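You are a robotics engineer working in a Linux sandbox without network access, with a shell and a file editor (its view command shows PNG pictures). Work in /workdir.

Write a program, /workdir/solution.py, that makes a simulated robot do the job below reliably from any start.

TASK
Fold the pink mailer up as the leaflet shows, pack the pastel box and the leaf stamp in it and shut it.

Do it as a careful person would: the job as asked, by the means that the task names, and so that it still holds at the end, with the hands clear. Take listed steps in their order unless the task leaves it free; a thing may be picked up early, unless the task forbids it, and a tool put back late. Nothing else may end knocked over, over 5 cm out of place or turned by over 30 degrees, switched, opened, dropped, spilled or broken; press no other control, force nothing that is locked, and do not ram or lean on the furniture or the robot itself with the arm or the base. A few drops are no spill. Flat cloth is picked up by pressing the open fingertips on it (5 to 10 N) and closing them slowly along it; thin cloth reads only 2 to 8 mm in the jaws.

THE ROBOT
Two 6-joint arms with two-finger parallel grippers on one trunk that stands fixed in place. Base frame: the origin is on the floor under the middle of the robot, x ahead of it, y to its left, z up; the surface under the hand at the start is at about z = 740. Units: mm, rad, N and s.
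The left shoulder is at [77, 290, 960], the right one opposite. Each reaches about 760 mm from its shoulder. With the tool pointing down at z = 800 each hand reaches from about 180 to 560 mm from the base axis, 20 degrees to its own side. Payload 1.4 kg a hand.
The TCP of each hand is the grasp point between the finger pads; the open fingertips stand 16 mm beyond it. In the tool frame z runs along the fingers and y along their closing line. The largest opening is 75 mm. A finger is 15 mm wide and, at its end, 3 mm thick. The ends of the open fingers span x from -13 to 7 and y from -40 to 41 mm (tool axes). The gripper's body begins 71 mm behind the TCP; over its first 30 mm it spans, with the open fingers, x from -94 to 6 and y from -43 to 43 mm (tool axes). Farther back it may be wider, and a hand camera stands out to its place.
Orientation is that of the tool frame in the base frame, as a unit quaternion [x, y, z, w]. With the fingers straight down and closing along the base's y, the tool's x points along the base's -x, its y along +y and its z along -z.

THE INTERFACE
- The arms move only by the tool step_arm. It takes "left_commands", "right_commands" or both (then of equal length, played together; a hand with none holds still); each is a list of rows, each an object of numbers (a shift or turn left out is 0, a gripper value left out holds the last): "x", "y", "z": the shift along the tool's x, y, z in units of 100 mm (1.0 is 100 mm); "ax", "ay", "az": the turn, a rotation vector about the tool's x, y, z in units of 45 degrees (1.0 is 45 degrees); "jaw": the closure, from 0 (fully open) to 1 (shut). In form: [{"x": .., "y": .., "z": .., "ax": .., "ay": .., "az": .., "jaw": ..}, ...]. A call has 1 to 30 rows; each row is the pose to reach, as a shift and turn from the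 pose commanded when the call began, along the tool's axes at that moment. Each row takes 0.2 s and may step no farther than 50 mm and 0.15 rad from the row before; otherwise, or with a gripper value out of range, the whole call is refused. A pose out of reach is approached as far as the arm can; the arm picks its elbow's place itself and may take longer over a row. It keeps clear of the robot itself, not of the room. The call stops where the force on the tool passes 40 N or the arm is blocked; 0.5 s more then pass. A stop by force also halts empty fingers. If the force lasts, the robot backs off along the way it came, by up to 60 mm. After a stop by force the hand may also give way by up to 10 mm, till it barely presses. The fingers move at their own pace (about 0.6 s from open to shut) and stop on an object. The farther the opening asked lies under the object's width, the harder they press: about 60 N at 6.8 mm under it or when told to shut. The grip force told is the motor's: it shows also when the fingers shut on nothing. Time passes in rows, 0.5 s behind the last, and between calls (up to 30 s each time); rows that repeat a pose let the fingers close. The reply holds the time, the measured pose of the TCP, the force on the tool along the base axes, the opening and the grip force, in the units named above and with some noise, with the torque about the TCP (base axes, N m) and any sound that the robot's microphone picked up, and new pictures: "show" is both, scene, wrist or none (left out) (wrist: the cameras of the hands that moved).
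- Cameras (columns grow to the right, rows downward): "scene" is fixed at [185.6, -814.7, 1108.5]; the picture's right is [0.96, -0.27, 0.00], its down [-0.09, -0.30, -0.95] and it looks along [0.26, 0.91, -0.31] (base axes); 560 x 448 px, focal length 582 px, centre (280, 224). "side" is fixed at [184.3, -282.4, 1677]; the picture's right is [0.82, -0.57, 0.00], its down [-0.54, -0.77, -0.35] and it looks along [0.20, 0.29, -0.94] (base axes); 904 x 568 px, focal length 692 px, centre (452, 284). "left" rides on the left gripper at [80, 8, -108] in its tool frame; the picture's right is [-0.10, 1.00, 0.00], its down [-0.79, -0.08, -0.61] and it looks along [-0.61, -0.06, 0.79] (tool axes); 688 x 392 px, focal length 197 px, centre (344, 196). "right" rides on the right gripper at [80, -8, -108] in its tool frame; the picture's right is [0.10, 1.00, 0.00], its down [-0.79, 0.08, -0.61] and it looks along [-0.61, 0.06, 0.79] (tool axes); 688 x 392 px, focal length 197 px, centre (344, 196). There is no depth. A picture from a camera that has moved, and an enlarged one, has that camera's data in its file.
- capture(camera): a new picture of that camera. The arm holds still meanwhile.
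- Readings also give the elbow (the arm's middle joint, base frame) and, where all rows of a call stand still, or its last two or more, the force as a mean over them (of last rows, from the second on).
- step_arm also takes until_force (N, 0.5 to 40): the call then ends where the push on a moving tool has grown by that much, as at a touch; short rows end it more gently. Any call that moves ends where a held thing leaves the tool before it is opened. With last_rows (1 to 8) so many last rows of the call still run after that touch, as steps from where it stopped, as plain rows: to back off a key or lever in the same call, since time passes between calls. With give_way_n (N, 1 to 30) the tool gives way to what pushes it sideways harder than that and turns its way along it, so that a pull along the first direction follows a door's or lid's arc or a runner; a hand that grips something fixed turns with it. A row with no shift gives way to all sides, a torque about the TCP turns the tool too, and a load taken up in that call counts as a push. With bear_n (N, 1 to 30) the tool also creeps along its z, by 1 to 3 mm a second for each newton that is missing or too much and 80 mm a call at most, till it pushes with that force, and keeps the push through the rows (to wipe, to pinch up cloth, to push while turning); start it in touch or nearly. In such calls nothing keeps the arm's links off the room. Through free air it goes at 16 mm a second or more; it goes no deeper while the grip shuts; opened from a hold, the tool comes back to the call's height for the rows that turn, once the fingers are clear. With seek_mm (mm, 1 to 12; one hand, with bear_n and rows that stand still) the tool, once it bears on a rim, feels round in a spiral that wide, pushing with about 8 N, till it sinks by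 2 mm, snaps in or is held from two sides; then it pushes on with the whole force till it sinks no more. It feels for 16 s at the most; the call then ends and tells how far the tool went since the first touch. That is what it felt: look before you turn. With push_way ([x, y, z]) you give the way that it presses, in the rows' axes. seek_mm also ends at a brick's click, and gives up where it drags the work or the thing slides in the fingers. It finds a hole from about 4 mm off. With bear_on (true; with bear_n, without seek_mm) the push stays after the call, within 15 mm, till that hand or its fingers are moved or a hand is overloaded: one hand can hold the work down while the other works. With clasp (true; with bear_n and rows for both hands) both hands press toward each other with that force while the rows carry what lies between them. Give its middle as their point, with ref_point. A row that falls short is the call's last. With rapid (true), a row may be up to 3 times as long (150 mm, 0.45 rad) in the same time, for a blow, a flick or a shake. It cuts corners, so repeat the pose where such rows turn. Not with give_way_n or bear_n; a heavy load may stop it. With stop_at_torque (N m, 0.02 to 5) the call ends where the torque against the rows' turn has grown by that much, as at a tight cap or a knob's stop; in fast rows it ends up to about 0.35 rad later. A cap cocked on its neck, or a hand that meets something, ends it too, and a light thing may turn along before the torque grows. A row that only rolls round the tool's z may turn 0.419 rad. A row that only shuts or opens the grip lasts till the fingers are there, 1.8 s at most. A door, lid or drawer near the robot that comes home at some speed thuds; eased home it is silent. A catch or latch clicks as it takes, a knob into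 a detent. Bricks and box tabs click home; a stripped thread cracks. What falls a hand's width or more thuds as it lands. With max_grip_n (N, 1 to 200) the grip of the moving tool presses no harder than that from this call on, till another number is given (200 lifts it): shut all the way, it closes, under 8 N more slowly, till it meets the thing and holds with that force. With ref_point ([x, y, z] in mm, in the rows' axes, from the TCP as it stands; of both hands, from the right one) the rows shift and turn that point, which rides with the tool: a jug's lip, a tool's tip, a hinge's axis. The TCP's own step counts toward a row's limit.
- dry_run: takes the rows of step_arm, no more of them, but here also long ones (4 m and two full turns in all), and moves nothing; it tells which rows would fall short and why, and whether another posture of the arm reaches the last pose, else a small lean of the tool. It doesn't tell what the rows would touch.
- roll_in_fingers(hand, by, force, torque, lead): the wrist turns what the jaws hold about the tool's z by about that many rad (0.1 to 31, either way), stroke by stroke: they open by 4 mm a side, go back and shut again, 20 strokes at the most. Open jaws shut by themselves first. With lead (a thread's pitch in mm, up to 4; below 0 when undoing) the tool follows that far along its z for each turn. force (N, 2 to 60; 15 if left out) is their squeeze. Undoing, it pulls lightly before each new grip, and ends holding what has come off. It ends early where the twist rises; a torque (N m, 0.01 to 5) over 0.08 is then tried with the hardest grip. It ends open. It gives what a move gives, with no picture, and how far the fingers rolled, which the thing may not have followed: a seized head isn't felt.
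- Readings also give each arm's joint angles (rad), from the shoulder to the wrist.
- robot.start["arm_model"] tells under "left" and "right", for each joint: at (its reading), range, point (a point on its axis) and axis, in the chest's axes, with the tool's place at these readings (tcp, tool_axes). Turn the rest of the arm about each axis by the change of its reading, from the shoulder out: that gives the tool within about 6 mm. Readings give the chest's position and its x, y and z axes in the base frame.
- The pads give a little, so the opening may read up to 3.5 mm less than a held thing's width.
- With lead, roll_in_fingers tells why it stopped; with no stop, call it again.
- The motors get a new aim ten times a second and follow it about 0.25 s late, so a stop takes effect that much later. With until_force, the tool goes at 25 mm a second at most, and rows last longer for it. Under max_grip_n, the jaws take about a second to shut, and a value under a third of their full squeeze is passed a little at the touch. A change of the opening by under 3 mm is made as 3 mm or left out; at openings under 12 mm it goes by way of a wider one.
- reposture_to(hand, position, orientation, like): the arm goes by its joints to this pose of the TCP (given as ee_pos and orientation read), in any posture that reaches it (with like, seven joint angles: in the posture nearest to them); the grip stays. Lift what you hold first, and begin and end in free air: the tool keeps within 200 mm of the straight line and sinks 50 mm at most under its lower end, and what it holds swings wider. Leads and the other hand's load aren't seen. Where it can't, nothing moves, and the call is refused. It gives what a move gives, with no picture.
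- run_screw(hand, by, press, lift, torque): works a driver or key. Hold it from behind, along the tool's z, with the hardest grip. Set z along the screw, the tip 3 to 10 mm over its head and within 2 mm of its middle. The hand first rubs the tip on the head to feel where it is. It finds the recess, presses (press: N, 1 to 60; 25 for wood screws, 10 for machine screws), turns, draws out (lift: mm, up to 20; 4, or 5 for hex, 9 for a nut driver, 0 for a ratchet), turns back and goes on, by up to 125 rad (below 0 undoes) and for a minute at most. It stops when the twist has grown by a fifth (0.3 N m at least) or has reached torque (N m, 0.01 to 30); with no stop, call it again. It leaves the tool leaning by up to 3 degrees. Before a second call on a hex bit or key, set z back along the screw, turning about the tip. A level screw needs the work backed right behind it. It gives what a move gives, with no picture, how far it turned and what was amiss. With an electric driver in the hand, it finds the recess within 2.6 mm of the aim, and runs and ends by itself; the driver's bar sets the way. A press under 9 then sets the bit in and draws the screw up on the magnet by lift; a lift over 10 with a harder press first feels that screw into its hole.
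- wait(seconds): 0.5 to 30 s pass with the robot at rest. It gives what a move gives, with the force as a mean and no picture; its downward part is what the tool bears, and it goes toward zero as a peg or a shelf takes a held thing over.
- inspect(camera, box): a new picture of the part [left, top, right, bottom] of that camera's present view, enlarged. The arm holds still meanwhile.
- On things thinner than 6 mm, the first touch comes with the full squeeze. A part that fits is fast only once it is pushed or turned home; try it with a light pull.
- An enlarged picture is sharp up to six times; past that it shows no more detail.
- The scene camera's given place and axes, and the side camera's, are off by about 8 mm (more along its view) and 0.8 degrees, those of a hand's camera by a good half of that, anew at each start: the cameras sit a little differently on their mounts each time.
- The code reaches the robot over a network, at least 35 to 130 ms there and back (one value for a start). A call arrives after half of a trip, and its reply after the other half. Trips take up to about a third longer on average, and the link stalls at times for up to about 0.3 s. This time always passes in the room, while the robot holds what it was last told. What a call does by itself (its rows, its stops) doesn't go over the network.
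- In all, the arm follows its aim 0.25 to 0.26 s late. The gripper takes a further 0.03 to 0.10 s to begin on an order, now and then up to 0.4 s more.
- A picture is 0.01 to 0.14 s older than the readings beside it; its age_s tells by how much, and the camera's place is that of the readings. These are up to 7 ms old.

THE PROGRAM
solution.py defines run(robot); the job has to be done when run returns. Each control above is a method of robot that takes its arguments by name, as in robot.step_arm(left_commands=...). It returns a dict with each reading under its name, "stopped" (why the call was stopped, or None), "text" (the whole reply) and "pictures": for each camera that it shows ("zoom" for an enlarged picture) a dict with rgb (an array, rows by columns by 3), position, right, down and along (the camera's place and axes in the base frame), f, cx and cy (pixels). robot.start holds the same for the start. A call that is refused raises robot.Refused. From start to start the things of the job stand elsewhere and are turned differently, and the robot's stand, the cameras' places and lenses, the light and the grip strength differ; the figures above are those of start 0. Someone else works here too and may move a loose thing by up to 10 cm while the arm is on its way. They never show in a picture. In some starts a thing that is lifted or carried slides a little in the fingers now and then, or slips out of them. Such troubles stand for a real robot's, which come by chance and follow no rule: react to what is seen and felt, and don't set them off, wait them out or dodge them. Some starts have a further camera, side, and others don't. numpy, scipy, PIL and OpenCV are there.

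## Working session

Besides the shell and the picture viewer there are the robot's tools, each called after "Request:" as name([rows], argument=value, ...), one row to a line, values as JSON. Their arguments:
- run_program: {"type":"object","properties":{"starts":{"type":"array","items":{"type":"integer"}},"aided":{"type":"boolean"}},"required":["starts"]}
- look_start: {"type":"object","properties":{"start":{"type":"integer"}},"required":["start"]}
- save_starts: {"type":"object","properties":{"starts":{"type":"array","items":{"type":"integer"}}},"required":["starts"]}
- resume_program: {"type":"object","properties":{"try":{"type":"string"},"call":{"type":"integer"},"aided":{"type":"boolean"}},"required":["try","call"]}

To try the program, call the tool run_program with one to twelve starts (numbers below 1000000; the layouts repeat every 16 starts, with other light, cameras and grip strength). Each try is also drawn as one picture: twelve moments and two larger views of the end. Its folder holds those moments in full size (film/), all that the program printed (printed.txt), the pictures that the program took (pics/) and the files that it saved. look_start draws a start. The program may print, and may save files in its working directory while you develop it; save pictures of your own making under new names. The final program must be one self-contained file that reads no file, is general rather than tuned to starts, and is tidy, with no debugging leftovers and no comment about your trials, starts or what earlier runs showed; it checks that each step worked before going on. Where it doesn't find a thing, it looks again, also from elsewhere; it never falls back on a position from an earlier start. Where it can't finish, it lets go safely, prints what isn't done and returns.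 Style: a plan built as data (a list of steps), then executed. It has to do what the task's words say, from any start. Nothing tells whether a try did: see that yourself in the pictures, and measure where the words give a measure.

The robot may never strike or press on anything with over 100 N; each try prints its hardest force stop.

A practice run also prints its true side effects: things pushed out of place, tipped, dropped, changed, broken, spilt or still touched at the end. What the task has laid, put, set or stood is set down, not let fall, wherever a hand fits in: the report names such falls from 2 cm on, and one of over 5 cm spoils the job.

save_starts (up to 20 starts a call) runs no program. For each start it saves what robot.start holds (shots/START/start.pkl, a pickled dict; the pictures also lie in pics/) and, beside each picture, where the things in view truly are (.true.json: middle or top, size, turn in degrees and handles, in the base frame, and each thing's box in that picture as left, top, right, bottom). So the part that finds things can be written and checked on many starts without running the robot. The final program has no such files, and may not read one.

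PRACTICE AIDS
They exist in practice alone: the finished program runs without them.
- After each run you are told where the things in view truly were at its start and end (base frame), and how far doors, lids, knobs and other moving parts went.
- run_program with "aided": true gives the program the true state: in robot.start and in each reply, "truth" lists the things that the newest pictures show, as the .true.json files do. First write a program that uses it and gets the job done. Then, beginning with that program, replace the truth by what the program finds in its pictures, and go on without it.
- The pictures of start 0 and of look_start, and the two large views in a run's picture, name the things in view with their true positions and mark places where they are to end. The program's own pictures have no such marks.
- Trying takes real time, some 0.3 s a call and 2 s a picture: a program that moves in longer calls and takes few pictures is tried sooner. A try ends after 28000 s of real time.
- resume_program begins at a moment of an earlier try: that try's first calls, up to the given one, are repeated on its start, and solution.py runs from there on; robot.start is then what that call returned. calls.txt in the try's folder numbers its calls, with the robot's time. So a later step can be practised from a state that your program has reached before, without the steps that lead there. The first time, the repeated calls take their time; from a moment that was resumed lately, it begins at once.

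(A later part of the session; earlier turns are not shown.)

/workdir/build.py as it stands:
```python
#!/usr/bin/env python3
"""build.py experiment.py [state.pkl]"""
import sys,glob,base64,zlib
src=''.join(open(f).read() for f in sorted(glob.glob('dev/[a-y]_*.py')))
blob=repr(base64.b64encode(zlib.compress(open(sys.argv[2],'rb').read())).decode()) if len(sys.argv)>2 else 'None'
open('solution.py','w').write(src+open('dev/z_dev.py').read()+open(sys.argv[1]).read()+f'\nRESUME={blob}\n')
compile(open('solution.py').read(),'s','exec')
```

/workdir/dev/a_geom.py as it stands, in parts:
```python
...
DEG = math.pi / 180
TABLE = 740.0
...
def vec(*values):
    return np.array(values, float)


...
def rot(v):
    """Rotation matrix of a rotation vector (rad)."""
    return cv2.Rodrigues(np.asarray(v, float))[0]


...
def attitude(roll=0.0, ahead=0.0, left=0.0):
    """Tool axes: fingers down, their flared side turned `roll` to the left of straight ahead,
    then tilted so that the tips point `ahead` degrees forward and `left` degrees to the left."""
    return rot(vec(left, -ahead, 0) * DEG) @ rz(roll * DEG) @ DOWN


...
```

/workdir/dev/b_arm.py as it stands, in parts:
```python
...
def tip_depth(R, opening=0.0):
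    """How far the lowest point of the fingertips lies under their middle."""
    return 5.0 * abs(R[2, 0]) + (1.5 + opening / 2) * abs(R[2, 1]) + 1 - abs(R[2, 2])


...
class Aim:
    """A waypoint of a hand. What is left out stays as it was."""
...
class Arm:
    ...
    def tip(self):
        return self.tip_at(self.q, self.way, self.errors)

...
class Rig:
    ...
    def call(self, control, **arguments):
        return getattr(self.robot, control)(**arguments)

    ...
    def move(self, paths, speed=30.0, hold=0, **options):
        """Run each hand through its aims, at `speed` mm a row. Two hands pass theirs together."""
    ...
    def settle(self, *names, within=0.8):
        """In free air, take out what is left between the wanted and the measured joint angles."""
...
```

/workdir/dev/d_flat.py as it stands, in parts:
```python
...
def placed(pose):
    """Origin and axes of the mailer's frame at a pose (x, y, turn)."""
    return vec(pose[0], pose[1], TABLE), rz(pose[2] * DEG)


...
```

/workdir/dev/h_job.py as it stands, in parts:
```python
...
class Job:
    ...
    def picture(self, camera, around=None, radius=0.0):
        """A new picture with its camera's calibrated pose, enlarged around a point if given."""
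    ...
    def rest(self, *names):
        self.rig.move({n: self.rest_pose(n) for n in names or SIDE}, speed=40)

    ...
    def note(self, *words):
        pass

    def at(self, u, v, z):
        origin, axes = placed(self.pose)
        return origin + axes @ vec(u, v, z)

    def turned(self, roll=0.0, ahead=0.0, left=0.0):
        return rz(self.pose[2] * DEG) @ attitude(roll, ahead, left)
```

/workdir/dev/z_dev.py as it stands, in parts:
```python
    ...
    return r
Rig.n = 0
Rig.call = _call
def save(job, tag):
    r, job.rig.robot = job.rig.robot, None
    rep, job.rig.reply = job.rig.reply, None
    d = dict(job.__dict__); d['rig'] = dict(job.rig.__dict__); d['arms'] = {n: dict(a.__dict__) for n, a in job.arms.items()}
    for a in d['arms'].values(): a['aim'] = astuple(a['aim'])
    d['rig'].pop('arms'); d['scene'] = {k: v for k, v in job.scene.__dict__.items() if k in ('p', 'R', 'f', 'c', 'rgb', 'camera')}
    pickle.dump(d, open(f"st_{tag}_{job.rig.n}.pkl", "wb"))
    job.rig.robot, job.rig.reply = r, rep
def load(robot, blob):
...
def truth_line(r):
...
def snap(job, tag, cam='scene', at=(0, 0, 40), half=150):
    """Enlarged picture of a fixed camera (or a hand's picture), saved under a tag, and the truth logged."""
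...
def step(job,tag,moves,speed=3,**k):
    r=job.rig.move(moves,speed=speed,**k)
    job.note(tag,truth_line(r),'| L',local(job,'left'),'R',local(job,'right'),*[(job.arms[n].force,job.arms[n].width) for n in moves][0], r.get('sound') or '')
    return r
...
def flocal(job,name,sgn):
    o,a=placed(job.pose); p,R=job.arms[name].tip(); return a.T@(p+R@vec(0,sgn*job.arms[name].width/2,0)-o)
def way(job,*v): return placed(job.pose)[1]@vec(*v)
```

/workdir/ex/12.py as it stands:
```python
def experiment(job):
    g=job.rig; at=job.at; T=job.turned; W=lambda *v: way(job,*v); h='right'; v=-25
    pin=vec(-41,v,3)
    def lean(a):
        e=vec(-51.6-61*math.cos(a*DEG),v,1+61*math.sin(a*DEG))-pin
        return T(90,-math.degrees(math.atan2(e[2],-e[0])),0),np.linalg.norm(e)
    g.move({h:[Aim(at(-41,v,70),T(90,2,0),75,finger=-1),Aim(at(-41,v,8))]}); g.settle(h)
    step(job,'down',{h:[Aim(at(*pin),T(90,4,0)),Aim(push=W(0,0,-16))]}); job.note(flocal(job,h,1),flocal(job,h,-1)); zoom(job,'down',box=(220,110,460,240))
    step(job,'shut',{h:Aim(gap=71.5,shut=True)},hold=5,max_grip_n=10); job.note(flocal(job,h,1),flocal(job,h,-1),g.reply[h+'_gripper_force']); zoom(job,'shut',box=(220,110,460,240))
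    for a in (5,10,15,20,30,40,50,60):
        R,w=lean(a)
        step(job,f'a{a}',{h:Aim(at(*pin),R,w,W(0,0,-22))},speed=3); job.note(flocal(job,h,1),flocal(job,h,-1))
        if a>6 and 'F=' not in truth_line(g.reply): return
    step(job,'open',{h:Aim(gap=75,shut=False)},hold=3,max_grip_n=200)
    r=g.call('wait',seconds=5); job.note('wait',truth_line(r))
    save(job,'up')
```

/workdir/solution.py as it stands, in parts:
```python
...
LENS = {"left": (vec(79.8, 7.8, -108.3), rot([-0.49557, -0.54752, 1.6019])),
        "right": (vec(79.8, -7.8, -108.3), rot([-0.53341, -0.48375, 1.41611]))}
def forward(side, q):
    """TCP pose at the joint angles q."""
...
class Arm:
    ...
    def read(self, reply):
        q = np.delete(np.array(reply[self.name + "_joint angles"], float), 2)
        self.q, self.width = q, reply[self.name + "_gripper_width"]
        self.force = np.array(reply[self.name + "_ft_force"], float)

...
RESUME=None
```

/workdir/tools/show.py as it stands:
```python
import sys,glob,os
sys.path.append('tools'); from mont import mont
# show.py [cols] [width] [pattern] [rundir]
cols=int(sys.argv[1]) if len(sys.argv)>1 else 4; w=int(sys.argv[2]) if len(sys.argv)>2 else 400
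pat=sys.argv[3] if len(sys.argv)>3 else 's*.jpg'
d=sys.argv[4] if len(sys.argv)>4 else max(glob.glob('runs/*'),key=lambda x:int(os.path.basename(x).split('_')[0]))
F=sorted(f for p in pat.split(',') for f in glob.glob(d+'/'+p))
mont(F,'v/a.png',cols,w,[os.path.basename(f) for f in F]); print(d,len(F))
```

View /workdir/start0/pics/000_side.png

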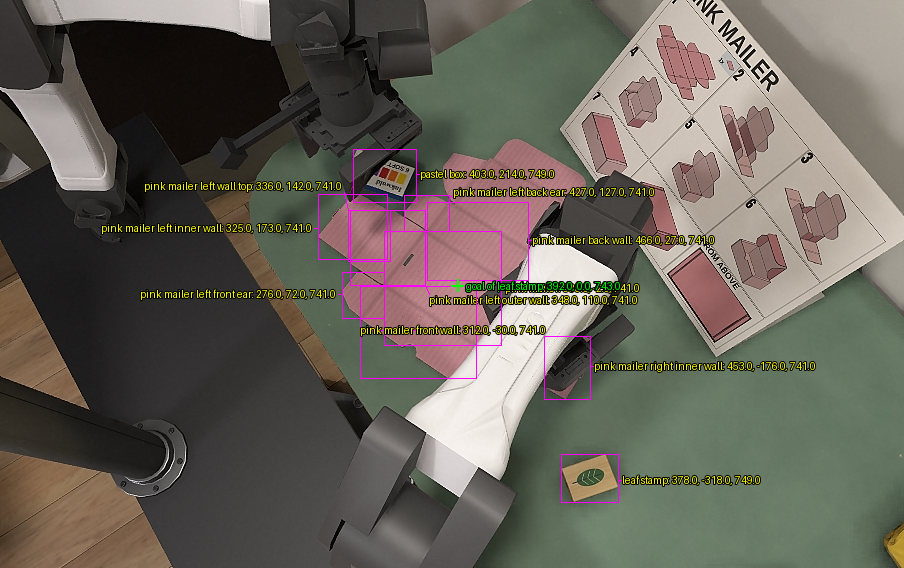

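```bash
cd /workdir; ls v pics ex old shots/3 shots/3/pics; cat runs/021_start3/log.txt | cut -c1-220; cat shots/3/pics/*side*.true.json | head -c 3500
```

```text
ex:
1.py
10.py
11.py
12.py
2.py
3.py
4.py
5.py
6.py
7.py
8.py
9.py

old:
base.py
e1.py
e2.py
e3.py
kin.py
vis.py

pics:

shots/3:
pics
start.pkl

shots/3/pics:
000_left.json
000_left.png
000_left.true.json
000_right.json
000_right.png
000_right.true.json
000_scene.json
000_scene.png
000_scene.true.json
000_side.json
000_side.png
000_side.true.json

v:
a.png
left.png
right.png
scene.png
side.png
[59] down M375,-65,741 -5 t0 | L [-113.2  385.6  266.2] R [-80.6 -23.9   1.1] [ 3.1  0.7 19. ] 73.9 
[59] [-117.5  -23.8   -0.8] [-43.7 -24.    3. ]
[61] shut M374,-65,741 -5 t0 | L [-112.8  385.6  266.7] R [-83.5 -24.9  -0.2] [-0.8  1.3 16.5] 64.6 
[61] [-115.8  -24.9   -1.2] [-51.2 -25.    0.8] 11.6
[63] a5 M374,-65,741 -5 t0 F=6.5 | L [-113.3  385.5  266.7] R [-82.7 -24.8   2.9] [-3.4 -1.1 21.8] 64.3 
[63] [-114.7  -24.8    5.2] [-50.6 -24.9   0.7]
[64] a10 M374,-65,741 -5 t0 F=11.0 | L [-113.3  385.5  266.7] R [-82.4 -25.    5.4] [-4.4 -0.7 21. ] 64.3 
[64] [-114.2  -25.     9.9] [-50.5 -25.    0.8]
[65] a15 M374,-65,741 -5 t0 F=15.3 | L [-113.3  385.5  266.7] R [-81.4 -24.9   7.4] [-3.6 -0.3 21.5] 64.0 
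[65] [-112.7  -24.9   14. ] [-50.1 -24.9   0.7]
[66] a20 M374,-65,741 -5 t0 F=20.3 | L [-113.3  385.5  266.7] R [-80.6 -25.   10. ] [-4.7 -1.3 20.7] 63.7 
[66] [-111.1  -25.    19.1] [-50.  -25.    0.9]
[67] a30 M374,-65,742 -5 t0 F=4.7 | L [-113.3  385.5  266.7] R [-73.2 -23.7  10.7] [-2.  -0.8 17.7] 44.5 
[67] [-93.4 -23.9  19.9] [-53.  -23.4   1.4]
[68] a40 M370,-64,742 -5 t0 F=4.7 | L [-113.3  385.5  266.7] R [-57.3 -21.6   2.1] [-1.4  0.6 16. ] 0.0 
[68] [-57.3 -21.6   2.1] [-57.3 -21.6   2.1]
[69] a50 M370,-64,742 -5 t0 F=4.7 | L [-113.3  385.5  266.7] R [-56.  -22.    1.3] [-5.4 -2.8 15.2] 0.0 
[69] [-56.  -22.    1.3] [-56.  -22.    1.3]
Traceback (most recent call last):
  File "solution.py", line 742, in run
    try: experiment(job)
         ~~~~~~~~~~^^^^^
  File "solution.py", line 767, in experiment
    step(job,f'a{a}',{h:Aim(at(*pin),R,w,W(0,0,-22))},speed=3); job.note(flocal(job,h,1),flocal(job,h,-1))
    ~~~~^^^^^^^^^^^^^^^^^^^^^^^^^^^^^^^^^^^^^^^^^^^^^^^^^^^^^^
  File "solution.py", line 745, in step
    r=job.rig.move(moves,speed=speed,**k)
  File "solution.py", line 286, in move
    rows[n] += [self.arms[n].command(a.towards(b, t)) for t in shares]
                ~~~~~~~~~~~~~~~~~~~~^^^^^^^^^^^^^^^^^
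  File "solution.py", line 209, in command
    raise Trouble(f"the {self.name} hand cannot reach {np.round(aim.p)}")
<run_path>.Trouble: the right hand cannot reach [330. -85. 743.]

{"time_s": 0.0, "things": [{"name": "pink mailer", "centre": [375.0, -65.0, 741.0], "size": [176.0, 103.0, 3.0], "yaw": -95.0, "tilt": 0, "foot_top_z": [740.0, 743.0], "box": [357, 276, 458, 413]}, {"name": "pastel box", "centre": [371.0, 290.0, 749.0], "size": [96.0, 52.0, 18.0], "yaw": -29.0, "tilt": 0, "foot_top_z": [740.0, 758.0]}, {"name": "pink mailer inside", "top": [379.0, -66.0, 743.0], "size": [132.0, 76.0], "yaw": -95.0}, {"name": "leaf stamp", "centre": [412.0, -328.0, 749.0], "size": [62.0, 44.0, 18.0], "yaw": -77.0, "tilt": 0, "foot_top_z": [740.0, 758.0], "box": [518, 450, 572, 503]}, {"name": "pink mailer right wall top", "centre": [363.0, -218.0, 741.0], "moves": "turns", "axis": [-1.0, 0.08, 0.0], "pivot": [363.0, -214.0, 741.0], "now": -0.0, "shut_open": [90.0, 0.0]}, {"name": "pink mailer right outer wall", "centre": [365.0, -184.0, 741.0], "moves": "turns", "axis": [-1.0, 0.08, 0.0], "pivot": [368.0, -153.0, 741.0], "now": -0.0, "shut_open": [90.0, 0.0], "box": [417, 408, 424, 419]}, {"name": "pink mailer right inner wall", "centre": [360.0, -251.0, 741.0], "handles": [[358.0, -273.0, 741.0]], "moves": "turns", "axis": [-1.0, 0.08, 0.0], "pivot": [362.0, -221.0, 741.0], "now": -0.0, "shut_open": [90.0, 0.0], "box": [462, 450, 521, 488]}, {"name": "pink mailer right front ear", "centre": [286.0, -166.0, 741.0], "handles": [[288.0, -183.0, 741.0]], "moves": "turns", "axis": [-1.0, 0.08, 0.0], "pivot": [286.0, -144.0, 741.0], "now": -0.0, "shut_open": [90.0, 0.0], "box": [381, 411, 419, 452]}, {"name": "pink mailer left front ear", "centre": [303.0, 48.0, 741.0], "handles":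 [[308.0, 65.0, 741.0]], "moves": "turns", "axis": [1.0, -0.08, 0.0], "pivot": [299.0, 26.0, 741.0], "now": -0.0, "shut_open": [90.0, 0.0], "box": [317, 288, 356, 332]}, {"name": "pink mailer left inner wall", "centre": [389.0, 120.0, 741.0], "handles": [[391.0, 142.0, 741.0]], "moves": "turns", "axis": [1.0, -0.08, 0.0], "pivot": [387.0, 90.0, 741.0], "now": -0.0, "shut_open": [90.0, 0.0], "box": [322, 211, 392, 272]}, {"name": "pink mailer left wall top", "centre": [387.0, 87.0, 741.0], "moves": "turns", "axis": [1.0, -0.08, 0.0], "pivot": [386.0, 83.0, 741.0], "now": -0.0, "shut_open": [90.0, 0.0], "box": [337, 241, 394, 275]}, {"name": "pink mailer left outer wall", "centre": [384.0, 53.0, 741.0], "moves": "turns", "axis": [1.0, -0.08, 0.0], "pivot": [382.0, 23.0, 741.0], "now": -0.0, "shut_open": [90.0, 0.0], "box": [336, 242, 416, 310]}, {"name": "pink mailer right back ear", "centre": [447.0, -179.0, 741.0], "handles": [[441.0, -195.0, 741.0]], "moves": "turns", "axis": [-1.0, 0.08, 0.0], "pivot": [451.0, -157.0, 741.0], "now": 0.0, "shut_open": [90.0, 0.0]}, {"name": "pink mailer front wall", "centre": [293.0, -59.0, 741.0], "moves": "turns", "axis": [0.08, 1.0, 0.0], "pivot": [323.0, -61.0, 741.0], "now": 0.0, "shut_open": [90.0, 0.0], "box": [322, 312, 415, 433]}, {"name": "pink mailer left back ear", "centre": [463.0, 35.0, 741.0], "handles": [[461.0, 53.0, 741.0]], "moves": "turns", "axis": [1.0, -0.08, 0.0], "pivot": [464.0, 13.0, 741.0], "now": 0.0, "shut_open": [90.0, 0.0], "box": [405, 238, 450, 276]}, {"name": "pink mailer back wall", "centre": [457.0, -72.0, 741.0], "moves": "turns", "axis": [-0.08, -1.0, 0.0], "pivot": [426.0, -69.0, 741.0], "now": -0.0, "shut_open": [90.0, 0.0], "box": [417, 257, 498, 343]}]}
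```

```bash
cd /workdir; cat >> dev/z_dev.py <<'EOF'
UP=vec(0,0,1)
def lever(job,h,H,o,Lr,roll,angles,grip=8,press=20,d=11,pre=(0,0),tag='',speed=3,phi=3,release=True):
    """H hinge point (u,v), o outward (u,v)"""
    g=job.rig; A=placed(job.pose)[1]; H=job.at(*H,0); o=A@vec(*o,0); k=np.cross(o,UP)
    R0=job.turned(roll,*pre); fin=-np.sign(R0[:,1]@o)
    pin=H-d*o+UP*(3+tip_depth(R0)-tip_depth(job.turned(roll)))
    def lean(a):
        e=vec(d+Lr*math.cos(a*DEG),Lr*math.sin(a*DEG)-2)
        return rot(k*math.atan2(e[1],e[0]))@R0,np.linalg.norm(e)
    g.move({h:[Aim(pin+UP*60,R0,75,finger=fin),Aim(pin+UP*6)]}); g.settle(h)
    step(job,tag+'down',{h:[Aim(pin,rot(-k*phi*DEG)@R0),Aim(push=-UP*press)]})
    step(job,tag+'shut',{h:Aim(gap=d+Lr,shut=True)},hold=5,max_grip_n=grip)
    for a in angles:
        R,w=lean(a)
        step(job,tag+f'a{a}',{h:Aim(pin,R,w,-UP*press)},speed=speed)
        if job.arms[h].width<Lr-4: break
    if release:
        step(job,tag+'open',{h:Aim(gap=75,shut=False)},hold=3,max_grip_n=200)
        step(job,tag+'off',{h:[Aim(push=np.zeros(3)),Aim(pin+UP*70)]},speed=30)
EOF
cat > ex/13.py <<'EOF'
def experiment(job):
    g=job.rig
    lever(job,'right',(25,-156.1),(0,-1),59.6,0,(15,25,35,45),grip=8,press=20,tag='ri ')
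    job.rest('right')
    lever(job,'left',(25,156.1),(0,1),59.6,0,(45,),grip=5,press=15,tag='li ',speed=6)
    job.rest('left')
    lever(job,'right',(-51.6,-40),(-1,0),61,90,(30,),grip=9,press=22,tag='F ',speed=6)
    job.rest('right')
    snap(job,'end',half=250)
    save(job,'up')
EOF
./build.py ex/13.py runs/009_start3/st_cal_53.pkl
```

```text
(no output)
```

Request:
resume_program(try="009_start3", call=53, aided=true)

```text
start 3: the program ran to its end; ended at 125 s after 19 calls; force stops 0; side effects: swap box left roll is still touched; picture: runs/022_start3/film.png
truly, at the start (base frame, mm): pink mailer middle [375.0, -65.0, 741.0], turned -95.0 degrees; pastel box middle [371.0, 290.0, 749.0], turned -29.0 degrees; pink mailer inside top [379.0, -66.0, 743.0], turned -95.0 degrees; leaf stamp middle [412.0, -328.0, 749.0], turned -77.0 degrees; pink mailer right wall top middle [363.0, -218.0, 741.0], turned to -0.0 degrees (shut 90.0, open 0.0); pink mailer right outer wall middle [365.0, -184.0, 741.0], turned to -0.0 degrees (shut 90.0, open 0.0); pink mailer right inner wall middle [360.0, -251.0, 741.0], turned to -0.0 degrees (shut 90.0, open 0.0); pink mailer right front ear middle [286.0, -166.0, 741.0], turned to -0.0 degrees (shut 90.0, open 0.0); pink mailer left front ear middle [303.0, 48.0, 741.0], turned to -0.0 degrees (shut 90.0, open 0.0); pink mailer left inner wall middle [389.0, 120.0, 741.0], turned to -0.0 degrees (shut 90.0, open 0.0); pink mailer left wall top middle [387.0, 87.0, 741.0], turned to -0.0 degrees (shut 90.0, open 0.0); pink mailer left outer wall middle [384.0, 53.0, 741.0], turned to -0.0 degrees (shut 90.0, open 0.0); pink mailer right back ear middle [447.0, -179.0, 741.0], turned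 to 0.0 degrees (shut 90.0, open 0.0); pink mailer front wall middle [293.0, -59.0, 741.0], turned to 0.0 degrees (shut 90.0, open 0.0); pink mailer left back ear middle [463.0, 35.0, 741.0], turned to 0.0 degrees (shut 90.0, open 0.0); pink mailer back wall middle [457.0, -72.0, 741.0], turned to -0.0 degrees (shut 90.0, open 0.0)
truly, at the end (base frame, mm): pink mailer middle [376.0, -64.0, 742.0], turned -95.0 degrees; pastel box middle [371.0, 290.0, 749.0], turned -29.0 degrees; pink mailer inside top [380.0, -64.0, 743.0], turned -95.0 degrees; leaf stamp middle [412.0, -328.0, 749.0], turned -77.0 degrees; pink mailer left inner wall middle [390.0, 122.0, 742.0], turned to -0.4 degrees (shut 90.0, open 0.0); pink mailer left wall top middle [388.0, 89.0, 741.0], turned to 1.1 degrees (shut 90.0, open 0.0); pink mailer left outer wall middle [385.0, 55.0, 741.0], turned to -0.1 degrees (shut 90.0, open 0.0); pink mailer left back ear middle [464.0, 37.0, 742.0], turned to 0.0 degrees (shut 90.0, open 0.0); pink mailer left front ear middle [304.0, 50.0, 742.0], turned to 0.0 degrees (shut 90.0, open 0.0); pink mailer left lid wing middle [545.0, 22.0, 742.0], turned to 0.1 degrees (shut 90.0, open 0.0); pink mailer back wall middle [458.0, -70.0, 742.0], turned to 0.0 degrees (shut 90.0, open 0.0); pink mailer front wall middle [294.0, -57.0, 742.0], turned to 0.1 degrees (shut 90.0, open 0.0); pink mailer lid middle [538.0, -77.0, 742.0], turned to 0.0 degrees (shut 90.0, open 0.0); pink mailer tuck flap middle [614.0, -83.0, 742.0], turned to 0.0 degrees (shut 90.0, open 0.0); pink mailer right back ear middle [447.0, -177.0, 742.0], turned to 0.0 degrees (shut 90.0, open 0.0); pink mailer right outer wall middle [366.0, -182.0, 742.0], turned to 0.0 degrees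 (shut 90.0, open 0.0)
truly, parts that move: pink mailer right wall top turns from 90 (shut) to 0 (open) degrees: -0 at the start, -0 to 14.1 on the way, 1 at the end; pink mailer right outer wall turns from 90 (shut) to 0 (open) degrees: -0 at the start, -0.2 to -0 on the way, 0 at the end; pink mailer right inner wall turns from 90 (shut) to 0 (open) degrees: -0 at the start, -0 to 35.6 on the way, 11.7 at the end; pink mailer right front ear turns from 90 (shut) to 0 (open) degrees: -0 at the start, -0 to -0 on the way, 0 at the end; pink mailer left front ear turns from 90 (shut) to 0 (open) degrees: -0 at the start, -0 to -0 on the way, 0 at the end; pink mailer left inner wall turns from 90 (shut) to 0 (open) degrees: -0 at the start, -0.4 to -0 on the way, -0.4 at the end; pink mailer left wall top turns from 90 (shut) to 0 (open) degrees: -0 at the start, -0 to 1.1 on the way, 1.1 at the end; pink mailer left outer wall turns from 90 (shut) to 0 (open) degrees: -0 at the start, -0.1 to -0 on the way, -0.1 at the end
45, in step
    r=job.rig.move(moves,speed=speed,**k)
  File "solution.py", line 286, in move
    rows[n] += [self.arms[n].command(a.towards(b, t)) for t in shares]
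                ~~~~~~~~~~~~~~~~~~~~^^^^^^^^^^^^^^^^^
  File "solution.py", line 209, in command
    raise Trouble(f"the {self.name} hand cannot reach {np.round(aim.p)}")
<run_path>.Trouble: the left hand cannot reach [409.  79. 790.]
```

```bash
cd /workdir; cut -c1-220 runs/022_start3/log.txt
```

```text
[55] ri down M375,-65,742 -5 t0 | L [-113.1  385.6  265.8] R [  24.3 -184.7   -0.4] [-0.1  3.9 22.1] 74.2 
[56] ri shut M375,-67,742 -4 t0 rt=0.6 | L [-113.1  385.6  265.8] R [  23.8 -185.5   -0.6] [-2.2 -0.2 21.5] 72.0 
[57] ri a15 M375,-67,742 -4 t0 ri=8.0 rt=7.3 | L [-113.2  385.6  266.2] R [  23.8 -183.1    7.6] [-2.7 -2.5 20.4] 66.9 
[58] ri a25 M375,-67,742 -4 t0 ri=12.8 rt=12.0 | L [-112.8  385.6  266.7] R [  23.5 -181.3   12.6] [-3.3 -2.9 18.9] 66.2 
[59] ri a35 M375,-66,742 -4 t0 ri=19.8 rt=14.1 | L [-113.3  385.5  266.7] R [  23.7 -178.8   16.9] [-4.2 -3.7 18. ] 63.0 
[60] ri a45 M375,-65,742 -5 t0 ri=35.6 rt=7.2 | L [-113.3  385.5  266.7] R [  24.3 -176.    20.1] [-4.1 -4.6 19. ] 59.8 
[61] ri open M375,-65,742 -5 t0 ri=11.7 rt=1.4 | L [-113.3  385.5  266.7] R [  24.7 -180.8   24.3] [ 1.7  2.6 16.5] 73.9 
[62] ri off M375,-65,742 -4 t0 ri=11.7 rt=1.0 | L [-113.3  385.5  266.7] R [  27.3 -179.6   96.5] [ 0.6  0.5 -1.6] 74.9 
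[69] li down M375,-65,742 -4 t0 ri=11.7 | L [ 25.2 185.3  -0.6] R [ -62.4 -273.4  262.6] [ 1.  -2.  12.8] 74.6 
[70] li shut M375,-64,742 -4 t0 lt=0.7 ri=11.7 | L [ 24.2 184.7  -1.3] R [ -62.4 -273.4  262.6] [-0.6  1.5 14.5] 68.5 
[71] li a45 M376,-64,742 -5 t0 lt=0.5 | L [ 27.1 168.2  12.2] R [ -62.5 -273.4  263. ] [ 5.9 -5.1 11.5] 35.2 
[72] li open M376,-64,742 -5 t0 lt=1.1 | L [ 26.5 180.1  24.5] R [ -62.5 -273.4  263. ] [ 3.9 -3.5 12.2] 74.2 
Traceback (most recent call last):
  File "solution.py", line 742, in run
    try: experiment(job)
         ~~~~~~~~~~^^^^^
  File "solution.py", line 779, in experiment
    lever(job,'left',(25,156.1),(0,1),59.6,0,(45,),grip=5,press=15,tag='li ',speed=6)
    ~~~~~^^^^^^^^^^^^^^^^^^^^^^^^^^^^^^^^^^^^^^^^^^^^^^^^^^^^^^^^^^^^^^^^^^^^^^^^^^^^
  File "solution.py", line 774, in lever
    step(job,tag+'off',{h:[Aim(push=np.zeros(3)),Aim(pin+UP*70)]},speed=30)
    ~~~~^^^^^^^^^^^^^^^^^^^^^^^^^^^^^^^^^^^^^^^^^^^^^^^^^^^^^^^^^^^^^^^^^^^
  File "solution.py", line 745, in step
    r=job.rig.move(moves,speed=speed,**k)
  File "solution.py", line 286, in move
    rows[n] += [self.arms[n].command(a.towards(b, t)) for t in shares]
                ~~~~~~~~~~~~~~~~~~~~^^^^^^^^^^^^^^^^^
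  File "solution.py", line 209, in command
    raise Trouble(f"the {self.name} hand cannot reach {np.round(aim.p)}")
<run_path>.Trouble: the left hand cannot reach [409.  79. 790.]
```

```bash
cd /workdir; cat > ex/14.py <<'EOF'
def experiment(job):
    g=job.rig; at=job.at; T=job.turned; W=lambda *v: way(job,*v); h='right'; v=-40
    lever(job,'right',(-51.6,v),(-1,0),61,90,(15,25,33),grip=9,press=22,tag='F ',speed=6)
    g.move({h:Aim(at(-125,v,50),T(90,30,0),60,finger=1)})
    g.move({'left':[Aim(at(20,60,80),T(-90,0,-20),0),Aim(at(20,60,10))]})
    step(job,'hold',{'left':[Aim(at(20,60,4)),Aim(push=W(0,0,-15))]},speed=6)
    save(job,'pre')
    def edge(a,tilt,over,F=3.5):
        c,s=math.cos(a*DEG),math.sin(a*DEG); R=T(90,tilt,0)
        p=at(-51.6-61*c-1.5*s,v,1.5+61*s-1.5*c)+R[:,2]*over
        p[2]=max(p[2],TABLE+2)
        return Aim(p,R,push=W(s,0,c)*F)
    step(job,'low',{h:Aim(at(-122,v,2))},speed=10); g.settle(h)
    step(job,'in',{h:[edge(10,30,10,0)]},speed=4)
    step(job,'a30',{h:[edge(20,30,14,2),edge(30,30,15)]},speed=4)
    step(job,'a60',{h:[edge(45,25,15),edge(60,20,15)]},speed=4); job.note(flocal(job,h,1))
    step(job,'back',{h:[edge(40,25,15,0),edge(15,30,12,0)]},speed=8)
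    step(job,'a90',{h:[edge(45,25,15),edge(60,20,15),edge(75,10,18),edge(90,0,20)]},speed=6); job.note(flocal(job,h,1))
    step(job,'back',{h:[edge(60,20,15,0),edge(30,30,15,0)]},speed=8)
    step(job,'a110',{h:[edge(45,25,15),edge(60,20,15),edge(75,10,18),edge(90,0,20),edge(110,0,20)]},speed=6); job.note(flocal(job,h,1))
    snap(job,'a110',half=200)
    step(job,'back',{h:[edge(90,0,20,0),edge(60,20,15,0),edge(40,30,15,0)]},speed=8)
    r=g.call('wait',seconds=20); job.note('wait',truth_line(r))
    save(job,'up')
EOF
./build.py ex/14.py runs/009_start3/st_cal_53.pkl
```

```text
(no output)
```

Request:
resume_program(try="009_start3", call=53, aided=true)

```text
start 3: the program ran to its end; ended at 127 s after 22 calls; force stops 0; side effects: swap box is still touched; swap box front is still touched; picture: runs/023_start3/film.png
truly, at the start (base frame, mm): pink mailer middle [375.0, -65.0, 741.0], turned -95.0 degrees; pastel box middle [371.0, 290.0, 749.0], turned -29.0 degrees; pink mailer inside top [379.0, -66.0, 743.0], turned -95.0 degrees; leaf stamp middle [412.0, -328.0, 749.0], turned -77.0 degrees; pink mailer right wall top middle [363.0, -218.0, 741.0], turned to -0.0 degrees (shut 90.0, open 0.0); pink mailer right outer wall middle [365.0, -184.0, 741.0], turned to -0.0 degrees (shut 90.0, open 0.0); pink mailer right inner wall middle [360.0, -251.0, 741.0], turned to -0.0 degrees (shut 90.0, open 0.0); pink mailer right front ear middle [286.0, -166.0, 741.0], turned to -0.0 degrees (shut 90.0, open 0.0); pink mailer left front ear middle [303.0, 48.0, 741.0], turned to -0.0 degrees (shut 90.0, open 0.0); pink mailer left inner wall middle [389.0, 120.0, 741.0], turned to -0.0 degrees (shut 90.0, open 0.0); pink mailer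 left wall top middle [387.0, 87.0, 741.0], turned to -0.0 degrees (shut 90.0, open 0.0); pink mailer left outer wall middle [384.0, 53.0, 741.0], turned to -0.0 degrees (shut 90.0, open 0.0); pink mailer right back ear middle [447.0, -179.0, 741.0], turned to 0.0 degrees (shut 90.0, open 0.0); pink mailer front wall middle [293.0, -59.0, 741.0], turned to 0.0 degrees (shut 90.0, open 0.0); pink mailer left back ear middle [463.0, 35.0, 741.0], turned to 0.0 degrees (shut 90.0, open 0.0); pink mailer back wall middle [457.0, -72.0, 741.0], turned to -0.0 degrees (shut 90.0, open 0.0)
truly, at the end (base frame, mm): pink mailer middle [382.0, -69.0, 742.0], turned -89.0 degrees; pastel box middle [371.0, 290.0, 749.0], turned -29.0 degrees; pink mailer inside top [386.0, -69.0, 743.0], turned -89.0 degrees; leaf stamp middle [412.0, -328.0, 749.0], turned -77.0 degrees; pink mailer front wall middle [306.0, -71.0, 758.0], turned to 33.2 degrees (shut 90.0, open 0.0); pink mailer left outer wall middle [380.0, 50.0, 742.0], turned to 0.1 degrees (shut 90.0, open 0.0); pink mailer left back ear middle [461.0, 40.0, 742.0], turned to 0.1 degrees (shut 90.0, open 0.0); pink mailer right front ear middle [309.0, -178.0, 757.0], turned to 0.1 degrees (shut 90.0, open 0.0); pink mailer back wall middle [464.0, -68.0, 742.0], turned to 0.1 degrees (shut 90.0, open 0.0); pink mailer left wall top middle [379.0, 84.0, 742.0], turned to 0.0 degrees (shut 90.0, open 0.0); pink mailer left front ear middle [304.0, 37.0, 757.0], turned to 0.0 degrees (shut 90.0, open 0.0); pink mailer left inner wall middle [379.0, 116.0, 742.0], turned to 0.0 degrees (shut 90.0, open 0.0); pink mailer right outer wall middle [385.0, -188.0, 742.0], turned to 0.1 degrees (shut 90.0, open 0.0); pink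 mailer left lid wing middle [543.0, 33.0, 742.0], turned to 0.0 degrees (shut 90.0, open 0.0); pink mailer right wall top middle [385.0, -222.0, 742.0], turned to -0.0 degrees (shut 90.0, open 0.0); pink mailer lid middle [545.0, -66.0, 742.0], turned to 0.0 degrees (shut 90.0, open 0.0)
truly, parts that move: pink mailer right wall top turns from 90 (shut) to 0 (open) degrees: -0 at the start, -0 to -0 on the way, -0 at the end; pink mailer right outer wall turns from 90 (shut) to 0 (open) degrees: -0 at the start, -0 to 0.1 on the way, 0.1 at the end; pink mailer right inner wall turns from 90 (shut) to 0 (open) degrees: -0 at the start, -0 to -0 on the way, -0 at the end; pink mailer right front ear turns from 90 (shut) to 0 (open) degrees: -0 at the start, -0 to 0.1 on the way, 0.1 at the end; pink mailer left front ear turns from 90 (shut) to 0 (open) degrees: -0 at the start, -0 to -0 on the way, 0 at the end; pink mailer left inner wall turns from 90 (shut) to 0 (open) degrees: -0 at the start, -0 to -0 on the way, 0 at the end; pink mailer left wall top turns from 90 (shut) to 0 (open) degrees: -0 at the start, -0 to -0 on the way, 0 at the end; pink mailer left outer wall turns from 90 (shut) to 0 (open) degrees: -0 at the start, -0 to 0.3 on the way, 0.1 at the end
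 in step
    r=job.rig.move(moves,speed=speed,**k)
  File "solution.py", line 287, in move
    return self.play({n: r + r[-1:] * hold for n, r in rows.items()}, **options)
           ~~~~~~~~~^^^^^^^^^^^^^^^^^^^^^^^^^^^^^^^^^^^^^^^^^^^^^^^^^^^^^^^^^^^^
  File "solution.py", line 314, in play
    raise Trouble(reply["stopped"] or "a pose is out of reach")
<run_path>.Trouble: a pose is out of reach
```

```bash
cd /workdir; cut -c1-220 runs/023_start3/log.txt
```

```text
[58] F down M375,-65,741 -5 t0 | L [-113.2  385.6  266.2] R [-82.5 -39.7  -0.8] [ 5.2  0.  19.9] 73.9 
[59] F shut M373,-65,741 -5 t0 | L [-112.8  385.6  266.7] R [-82.3 -40.1  -1. ] [-2.5 -1.4 20.9] 69.8 
[60] F a15 M373,-65,741 -5 t0 F=15.6 | L [-113.3  385.5  266.7] R [-80.4 -39.6   7.4] [-4.3 -0.2 20.9] 67.8 
[61] F a25 M373,-65,741 -5 t0 F=25.8 | L [-113.3  385.5  266.7] R [-77.9 -39.1  12.9] [-3.3 -0.5 20.4] 66.9 
[62] F a33 M374,-64,741 -5 t0 F=10.0 | L [-113.3  385.5  266.7] R [-68.8 -38.1  11.6] [-0.5  0.1 16.4] 43.2 
[63] F open M373,-64,741 -5 t0 F=10.0 | L [-113.3  385.5  266.7] R [-81.  -38.9  18.6] [ 1.5  0.7 19.1] 74.2 
[64] F off M373,-64,742 -5 t0 F=10.0 | L [-113.3  385.5  266.7] R [-76.8 -35.7  90.5] [ 1.6  0.6 -3.1] 74.9 
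[67] hold M373,-64,741 -5 t0 F=10.0 | L [17.5 60.8  2.8] R [-99.3 -40.6  64.5] [ 0.2  0.6 17.7] 0.0 
[68] low M373,-64,741 -5 t0 F=10.0 | L [17.9 60.5  2.8] R [-96.1 -40.9  16.8] [-1.1  0.6  4.3] 60.2 
[73] in M373,-64,741 -5 t0 F=10.0 | L [17.9 60.5  2.8] R [-81.6 -40.1  16.4] [-1.8 -2.   1.5] 60.2 
[74] a30 M376,-66,742 -3 t0 F=26.6 | L [18.3 60.2  2.9] R [-72.4 -43.8  32.9] [-2.8 -1.2 -5.5] 60.2 
[75] TEXT right hand out of reach, approached as far as the arm can: row 6 (row 6: the arm would meet the other arm; short by 5.0 mm and 0.035 rad)
Traceback (most recent call last):
  File "solution.py", line 742, in run
    try: experiment(job)
         ~~~~~~~~~~^^^^^
  File "solution.py", line 790, in experiment
    step(job,'a60',{h:[edge(45,25,15),edge(60,20,15)]},speed=4); job.note(flocal(job,h,1))
    ~~~~^^^^^^^^^^^^^^^^^^^^^^^^^^^^^^^^^^^^^^^^^^^^^^^^^^^^^^^
  File "solution.py", line 745, in step
    r=job.rig.move(moves,speed=speed,**k)
  File "solution.py", line 287, in move
    return self.play({n: r + r[-1:] * hold for n, r in rows.items()}, **options)
           ~~~~~~~~~^^^^^^^^^^^^^^^^^^^^^^^^^^^^^^^^^^^^^^^^^^^^^^^^^^^^^^^^^^^^
  File "solution.py", line 314, in play
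    raise Trouble(reply["stopped"] or "a pose is out of reach")
<run_path>.Trouble: a pose is out of reach
```

```bash
cd /workdir; ls runs/023_start3 runs/023_start3/film; cat tools/mont.py
```

```text
runs/023_start3:
calls.txt
film
film.png
log.txt
printed.txt
solution.py
st_pre_67.pkl

runs/023_start3/film:
00_85s.png
01_93s.png
02_93s.png
03_99s.png
04_105s.png
05_105s.png
06_111s.png
07_111s.png
08_117s.png
09_123s.png
10_123s.png
11_127s.png
import sys
from PIL import Image, ImageDraw
def mont(files,out,cols,w=None,labels=None):
    ims=[Image.open(f).convert('RGB') if isinstance(f,str) else f for f in files]
    if w: ims=[i.resize((w,int(i.height*w/i.width)),Image.LANCZOS) for i in ims]
    W=max(i.width for i in ims);H=max(i.height for i in ims)
    rows=(len(ims)+cols-1)//cols
    M=Image.new('RGB',(W*cols,H*rows))
    d=ImageDraw.Draw(M)
    for k,i in enumerate(ims):
        M.paste(i,((k%cols)*W,(k//cols)*H))
        l=labels[k] if labels else (files[k] if isinstance(files[k],str) else str(k))
        d.text(((k%cols)*W+3,(k//cols)*H+3),l[-40:],fill=(255,255,0))
    M.save(out)
if __name__=='__main__':
    mont(sys.argv[4:],sys.argv[1],int(sys.argv[2]),int(sys.argv[3]) or None)
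```

View /workdir/runs/023_start3/film.png

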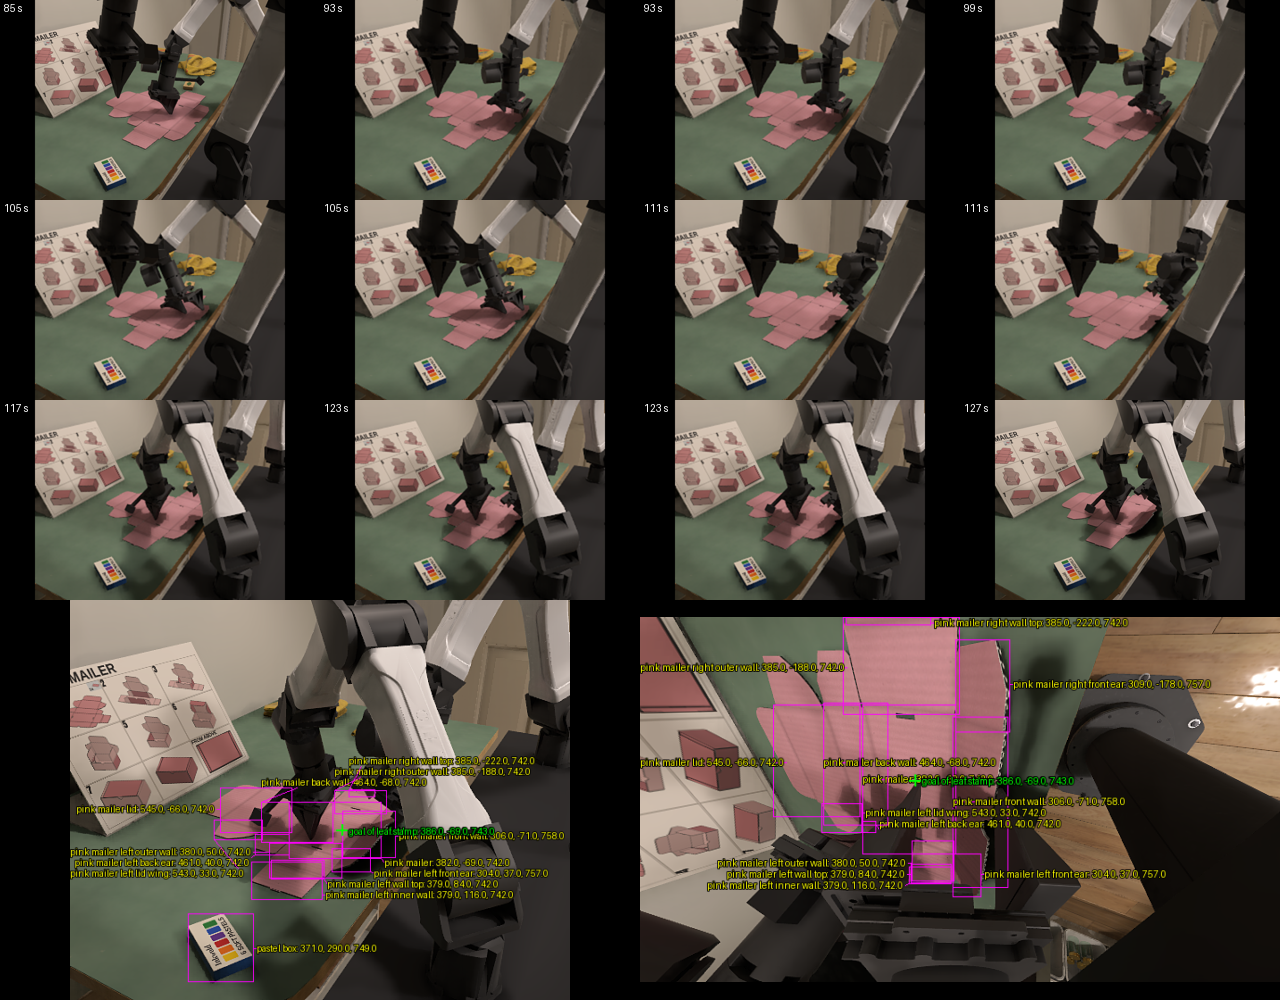

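```bash
cd /workdir; cat > ex/15.py <<'EOF'
def experiment(job):
    g=job.rig; out=[]
    g.move({'right':Aim(vec(250,-450,1000),attitude(-30,10),0),'left':Aim(vec(280,330,1000),attitude(0,0),75)},speed=40)
    p=vec(450,130,800)
    c=p+vec(0,0,120)
    def shot():
        P=job.picture('scene',c,220); out.append(dict(rgb=P.rgb,p=P.p,R=P.R,f=P.f,c=P.c,tip=job.arms['left'].tip(),w=job.arms['left'].width,q=job.arms['left'].q))
        Image.fromarray(P.rgb).save(f's{g.n}.jpg')
    g.move({'left':Aim(vec(200,480,1100),attitude(40,0),75)},speed=40); shot()
    for roll in (60,35,10,-15,-40,-65,-90,-115,-135):
        g.move({'left':Aim(p,attitude(roll,0),75)},speed=40); shot()
    for roll in (-115,-65,-15,35):
        g.move({'left':Aim(p,attitude(roll,0),0)},speed=40,hold=2); shot()
    pickle.dump(out,open('carve.pkl','wb'))
EOF
./build.py ex/15.py runs/009_start3/st_cal_53.pkl
```

```text
(no output)
```

Request:
resume_program(try="009_start3", call=53, aided=false)

```text
start 3: the program ran to its end; ended at 93 s after 1 calls; force stops 0; side effects: none; picture: runs/024_start3/film.png
truly, at the start (base frame, mm): pink mailer middle [375.0, -65.0, 741.0], turned -95.0 degrees; pastel box middle [371.0, 290.0, 749.0], turned -29.0 degrees; pink mailer inside top [379.0, -66.0, 743.0], turned -95.0 degrees; leaf stamp middle [412.0, -328.0, 749.0], turned -77.0 degrees; pink mailer right wall top middle [363.0, -218.0, 741.0], turned to -0.0 degrees (shut 90.0, open 0.0); pink mailer right outer wall middle [365.0, -184.0, 741.0], turned to -0.0 degrees (shut 90.0, open 0.0); pink mailer right inner wall middle [360.0, -251.0, 741.0], turned to -0.0 degrees (shut 90.0, open 0.0); pink mailer right front ear middle [286.0, -166.0, 741.0],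 turned to -0.0 degrees (shut 90.0, open 0.0); pink mailer left front ear middle [303.0, 48.0, 741.0], turned to -0.0 degrees (shut 90.0, open 0.0); pink mailer left inner wall middle [389.0, 120.0, 741.0], turned to -0.0 degrees (shut 90.0, open 0.0); pink mailer left wall top middle [387.0, 87.0, 741.0], turned to -0.0 degrees (shut 90.0, open 0.0); pink mailer left outer wall middle [384.0, 53.0, 741.0], turned to -0.0 degrees (shut 90.0, open 0.0); pink mailer right back ear middle [447.0, -179.0, 741.0], turned to 0.0 degrees (shut 90.0, open 0.0); pink mailer front wall middle [293.0, -59.0, 741.0], turned to 0.0 degrees (shut 90.0, open 0.0); pink mailer left back ear middle [463.0, 35.0, 741.0], turned to 0.0 degrees (shut 90.0, open 0.0); pink mailer back wall middle [457.0, -72.0, 741.0], turned to -0.0 degrees (shut 90.0, open 0.0)
truly, at the end (base frame, mm): pink mailer middle [375.0, -65.0, 741.0], turned -95.0 degrees; pastel box middle [371.0, 290.0, 749.0], turned -29.0 degrees; pink mailer inside top [379.0, -66.0, 743.0], turned -95.0 degrees; leaf stamp middle [412.0, -328.0, 749.0], turned -77.0 degrees; pink mailer right inner wall middle [360.0, -251.0, 742.0], turned to -0.0 degrees (shut 90.0, open 0.0); yellow t-shirt middle [472.0, -573.0, 762.0], its own corners (two of the hem, then the upper outer ends) [[421.0, -580.0, 745.0], [440.0, -571.0, 742.0], [510.0, -630.0, 741.0], [388.0, -495.0, 741.0]], the middle of its top edge [520.0, -529.0, 742.0], 22% lying open; pink mailer left inner wall middle [389.0, 120.0, 742.0], turned to -0.0 degrees (shut 90.0, open 0.0); pink mailer right wall top middle [363.0, -218.0, 742.0], turned to -0.0 degrees (shut 90.0, open 0.0); pink mailer left wall top middle [387.0, 87.0, 742.0], turned to -0.0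 degrees (shut 90.0, open 0.0); pink mailer left front ear middle [303.0, 48.0, 742.0], turned to 0.0 degrees (shut 90.0, open 0.0); pink mailer right front ear middle [286.0, -166.0, 742.0], turned to 0.0 degrees (shut 90.0, open 0.0); pink mailer right outer wall middle [365.0, -184.0, 742.0], turned to 0.0 degrees (shut 90.0, open 0.0); pink mailer left outer wall middle [384.0, 53.0, 742.0], turned to 0.0 degrees (shut 90.0, open 0.0); pink mailer right back ear middle [447.0, -179.0, 742.0], turned to 0.0 degrees (shut 90.0, open 0.0); pink mailer left back ear middle [463.0, 35.0, 742.0], turned to 0.0 degrees (shut 90.0, open 0.0)
truly, parts that move: pink mailer right wall top turns from 90 (shut) to 0 (open) degrees: -0 at the start, -0 to -0 on the way, -0 at the end; pink mailer right outer wall turns from 90 (shut) to 0 (open) degrees: -0 at the start, -0 to -0 on the way, 0 at the end; pink mailer right inner wall turns from 90 (shut) to 0 (open) degrees: -0 at the start, -0 to -0 on the way, -0 at the end; pink mailer right front ear turns from 90 (shut) to 0 (open) degrees: -0 at the start, -0 to -0 on the way, 0 at the end; pink mailer left front ear turns from 90 (shut) to 0 (open) degrees: -0 at the start, -0 to -0 on the way, 0 at the end; pink mailer left inner wall turns from 90 (shut) to 0 (open) degrees: -0 at the start, -0 to -0 on the way, -0 at the end; pink mailer left wall top turns from 90 (shut) to 0 (open) degrees: -0 at the start, -0 to -0 on the way, -0 at the end; pink mailer left outer wall turns from 90 (shut) to 0 (open) degrees: -0 at the start, -0 to -0 on the way, 0 at the end
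^^^^^^^^^^^^^^^^^^^^^^^^^^^^^^^^^^^^^^^^^^^^^^^^^^
  File "solution.py", line 286, in move
    rows[n] += [self.arms[n].command(a.towards(b, t)) for t in shares]
                ~~~~~~~~~~~~~~~~~~~~^^^^^^^^^^^^^^^^^
  File "solution.py", line 209, in command
    raise Trouble(f"the {self.name} hand cannot reach {np.round(aim.p)}")
<run_path>.Trouble: the left hand cannot reach [ 246.  394. 1043.]
```

```bash
cd /workdir; cut -c1-220 runs/024_start3/log.txt; python3 tools/show.py 5 330
```

```text
Traceback (most recent call last):
  File "solution.py", line 742, in run
    try: experiment(job)
         ~~~~~~~~~~^^^^^
  File "solution.py", line 783, in experiment
    g.move({'left':Aim(vec(200,480,1100),attitude(40,0),75)},speed=40); shot()
    ~~~~~~^^^^^^^^^^^^^^^^^^^^^^^^^^^^^^^^^^^^^^^^^^^^^^^^^^^^^^^^^^^^
  File "solution.py", line 286, in move
    rows[n] += [self.arms[n].command(a.towards(b, t)) for t in shares]
                ~~~~~~~~~~~~~~~~~~~~^^^^^^^^^^^^^^^^^
  File "solution.py", line 209, in command
    raise Trouble(f"the {self.name} hand cannot reach {np.round(aim.p)}")
<run_path>.Trouble: the left hand cannot reach [ 246.  394. 1043.]
Traceback (most recent call last):
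  File "/workdir/tools/show.py", line 8, in <module>
    mont(F,'v/a.png',cols,w,[os.path.basename(f) for f in F]); print(d,len(F))
    ~~~~^^^^^^^^^^^^^^^^^^^^^^^^^^^^^^^^^^^^^^^^^^^^^^^^^^^^^
  File "/workdir/tools/mont.py", line 6, in mont
    W=max(i.width for i in ims);H=max(i.height for i in ims)
ValueError: max() iterable argument is empty
```

View /workdir/v/a.png

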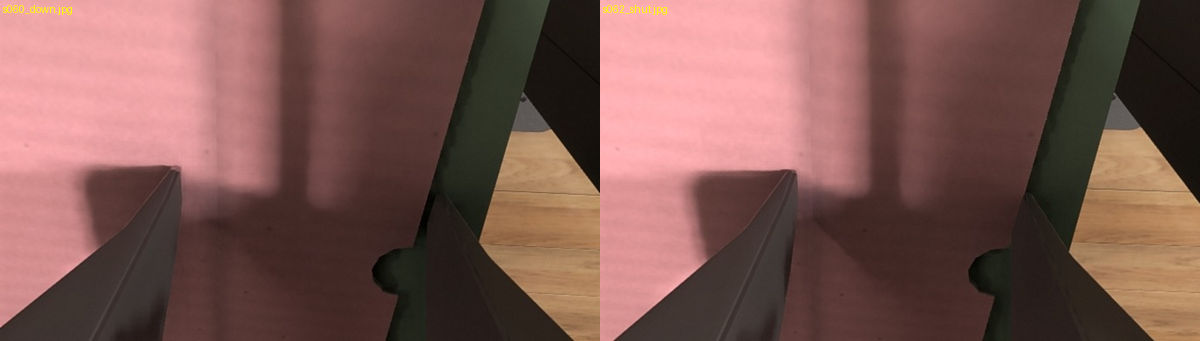

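```bash
cd /workdir; cat > tools/dry.py <<'EOF'
"""Runs solution.py (with RESUME state) on a kinematic mock; records poses."""
import os,sys,numpy as np
os.makedirs('/tmp/dry',exist_ok=True); src=open('/workdir/solution.py').read(); os.chdir('/tmp/dry')
import types; M=types.ModuleType('sol'); sys.modules['sol']=M; exec(src,M.__dict__)
class Mock:
    start=None
    def __init__(s): s.job=None
    def reply(s,**k):
        r=dict(stopped=None,text='',truth=[])
        for n,a in s.job.arms.items():
            r[n+'_joint angles']=np.insert(a.wanted+a.way*M.PLAY,2,0); r[n+'_gripper_width']=a.aim.gap; r[n+'_ft_force']=-a.aim.push; r[n+'_gripper_force']=0
        r.update(k); return r
    def step_arm(s,**k): return s.reply()
    reposture_to=wait=dry_run=step_arm
    def pic(s,c):
        a=s.job.arms.get(c)
        if a: p,R=M.forward(a.side,a.wanted); p,R=p+R@M.LENS[c][0],R@M.LENS[c][1]
        else: p,R=s.job.scene.p,s.job.scene.R
        return dict(rgb=np.zeros((392,688,3),np.uint8),position=p,right=R[:,0],down=R[:,1],along=R[:,2],f=197,cx=344,cy=196)
    def capture(s,camera): return s.reply(pictures={camera:s.pic(camera)})
    def inspect(s,camera,box): return s.reply(pictures={'zoom':s.pic(camera)})
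m=Mock(); job=M.load(m,M.RESUME); m.job=job; M.DRY=True
try: M.experiment(job); print('dry ok',job.rig.n)
except Exception:
    import traceback; print(traceback.format_exc()[-900:]); print(open('log.txt').read()[-300:]); sys.exit(1)
EOF
sed -i 's/vec(200,480,1100),attitude(40,0)/vec(200,560,950),attitude(40,10)/' ex/15.py
sed -i "s/^Rig.n = 0/Rig.n = 0\nDRY = False/" dev/z_dev.py
./build.py ex/15.py runs/009_start3/st_cal_53.pkl; python3 tools/dry.py
```

```text
dry ok 82
```

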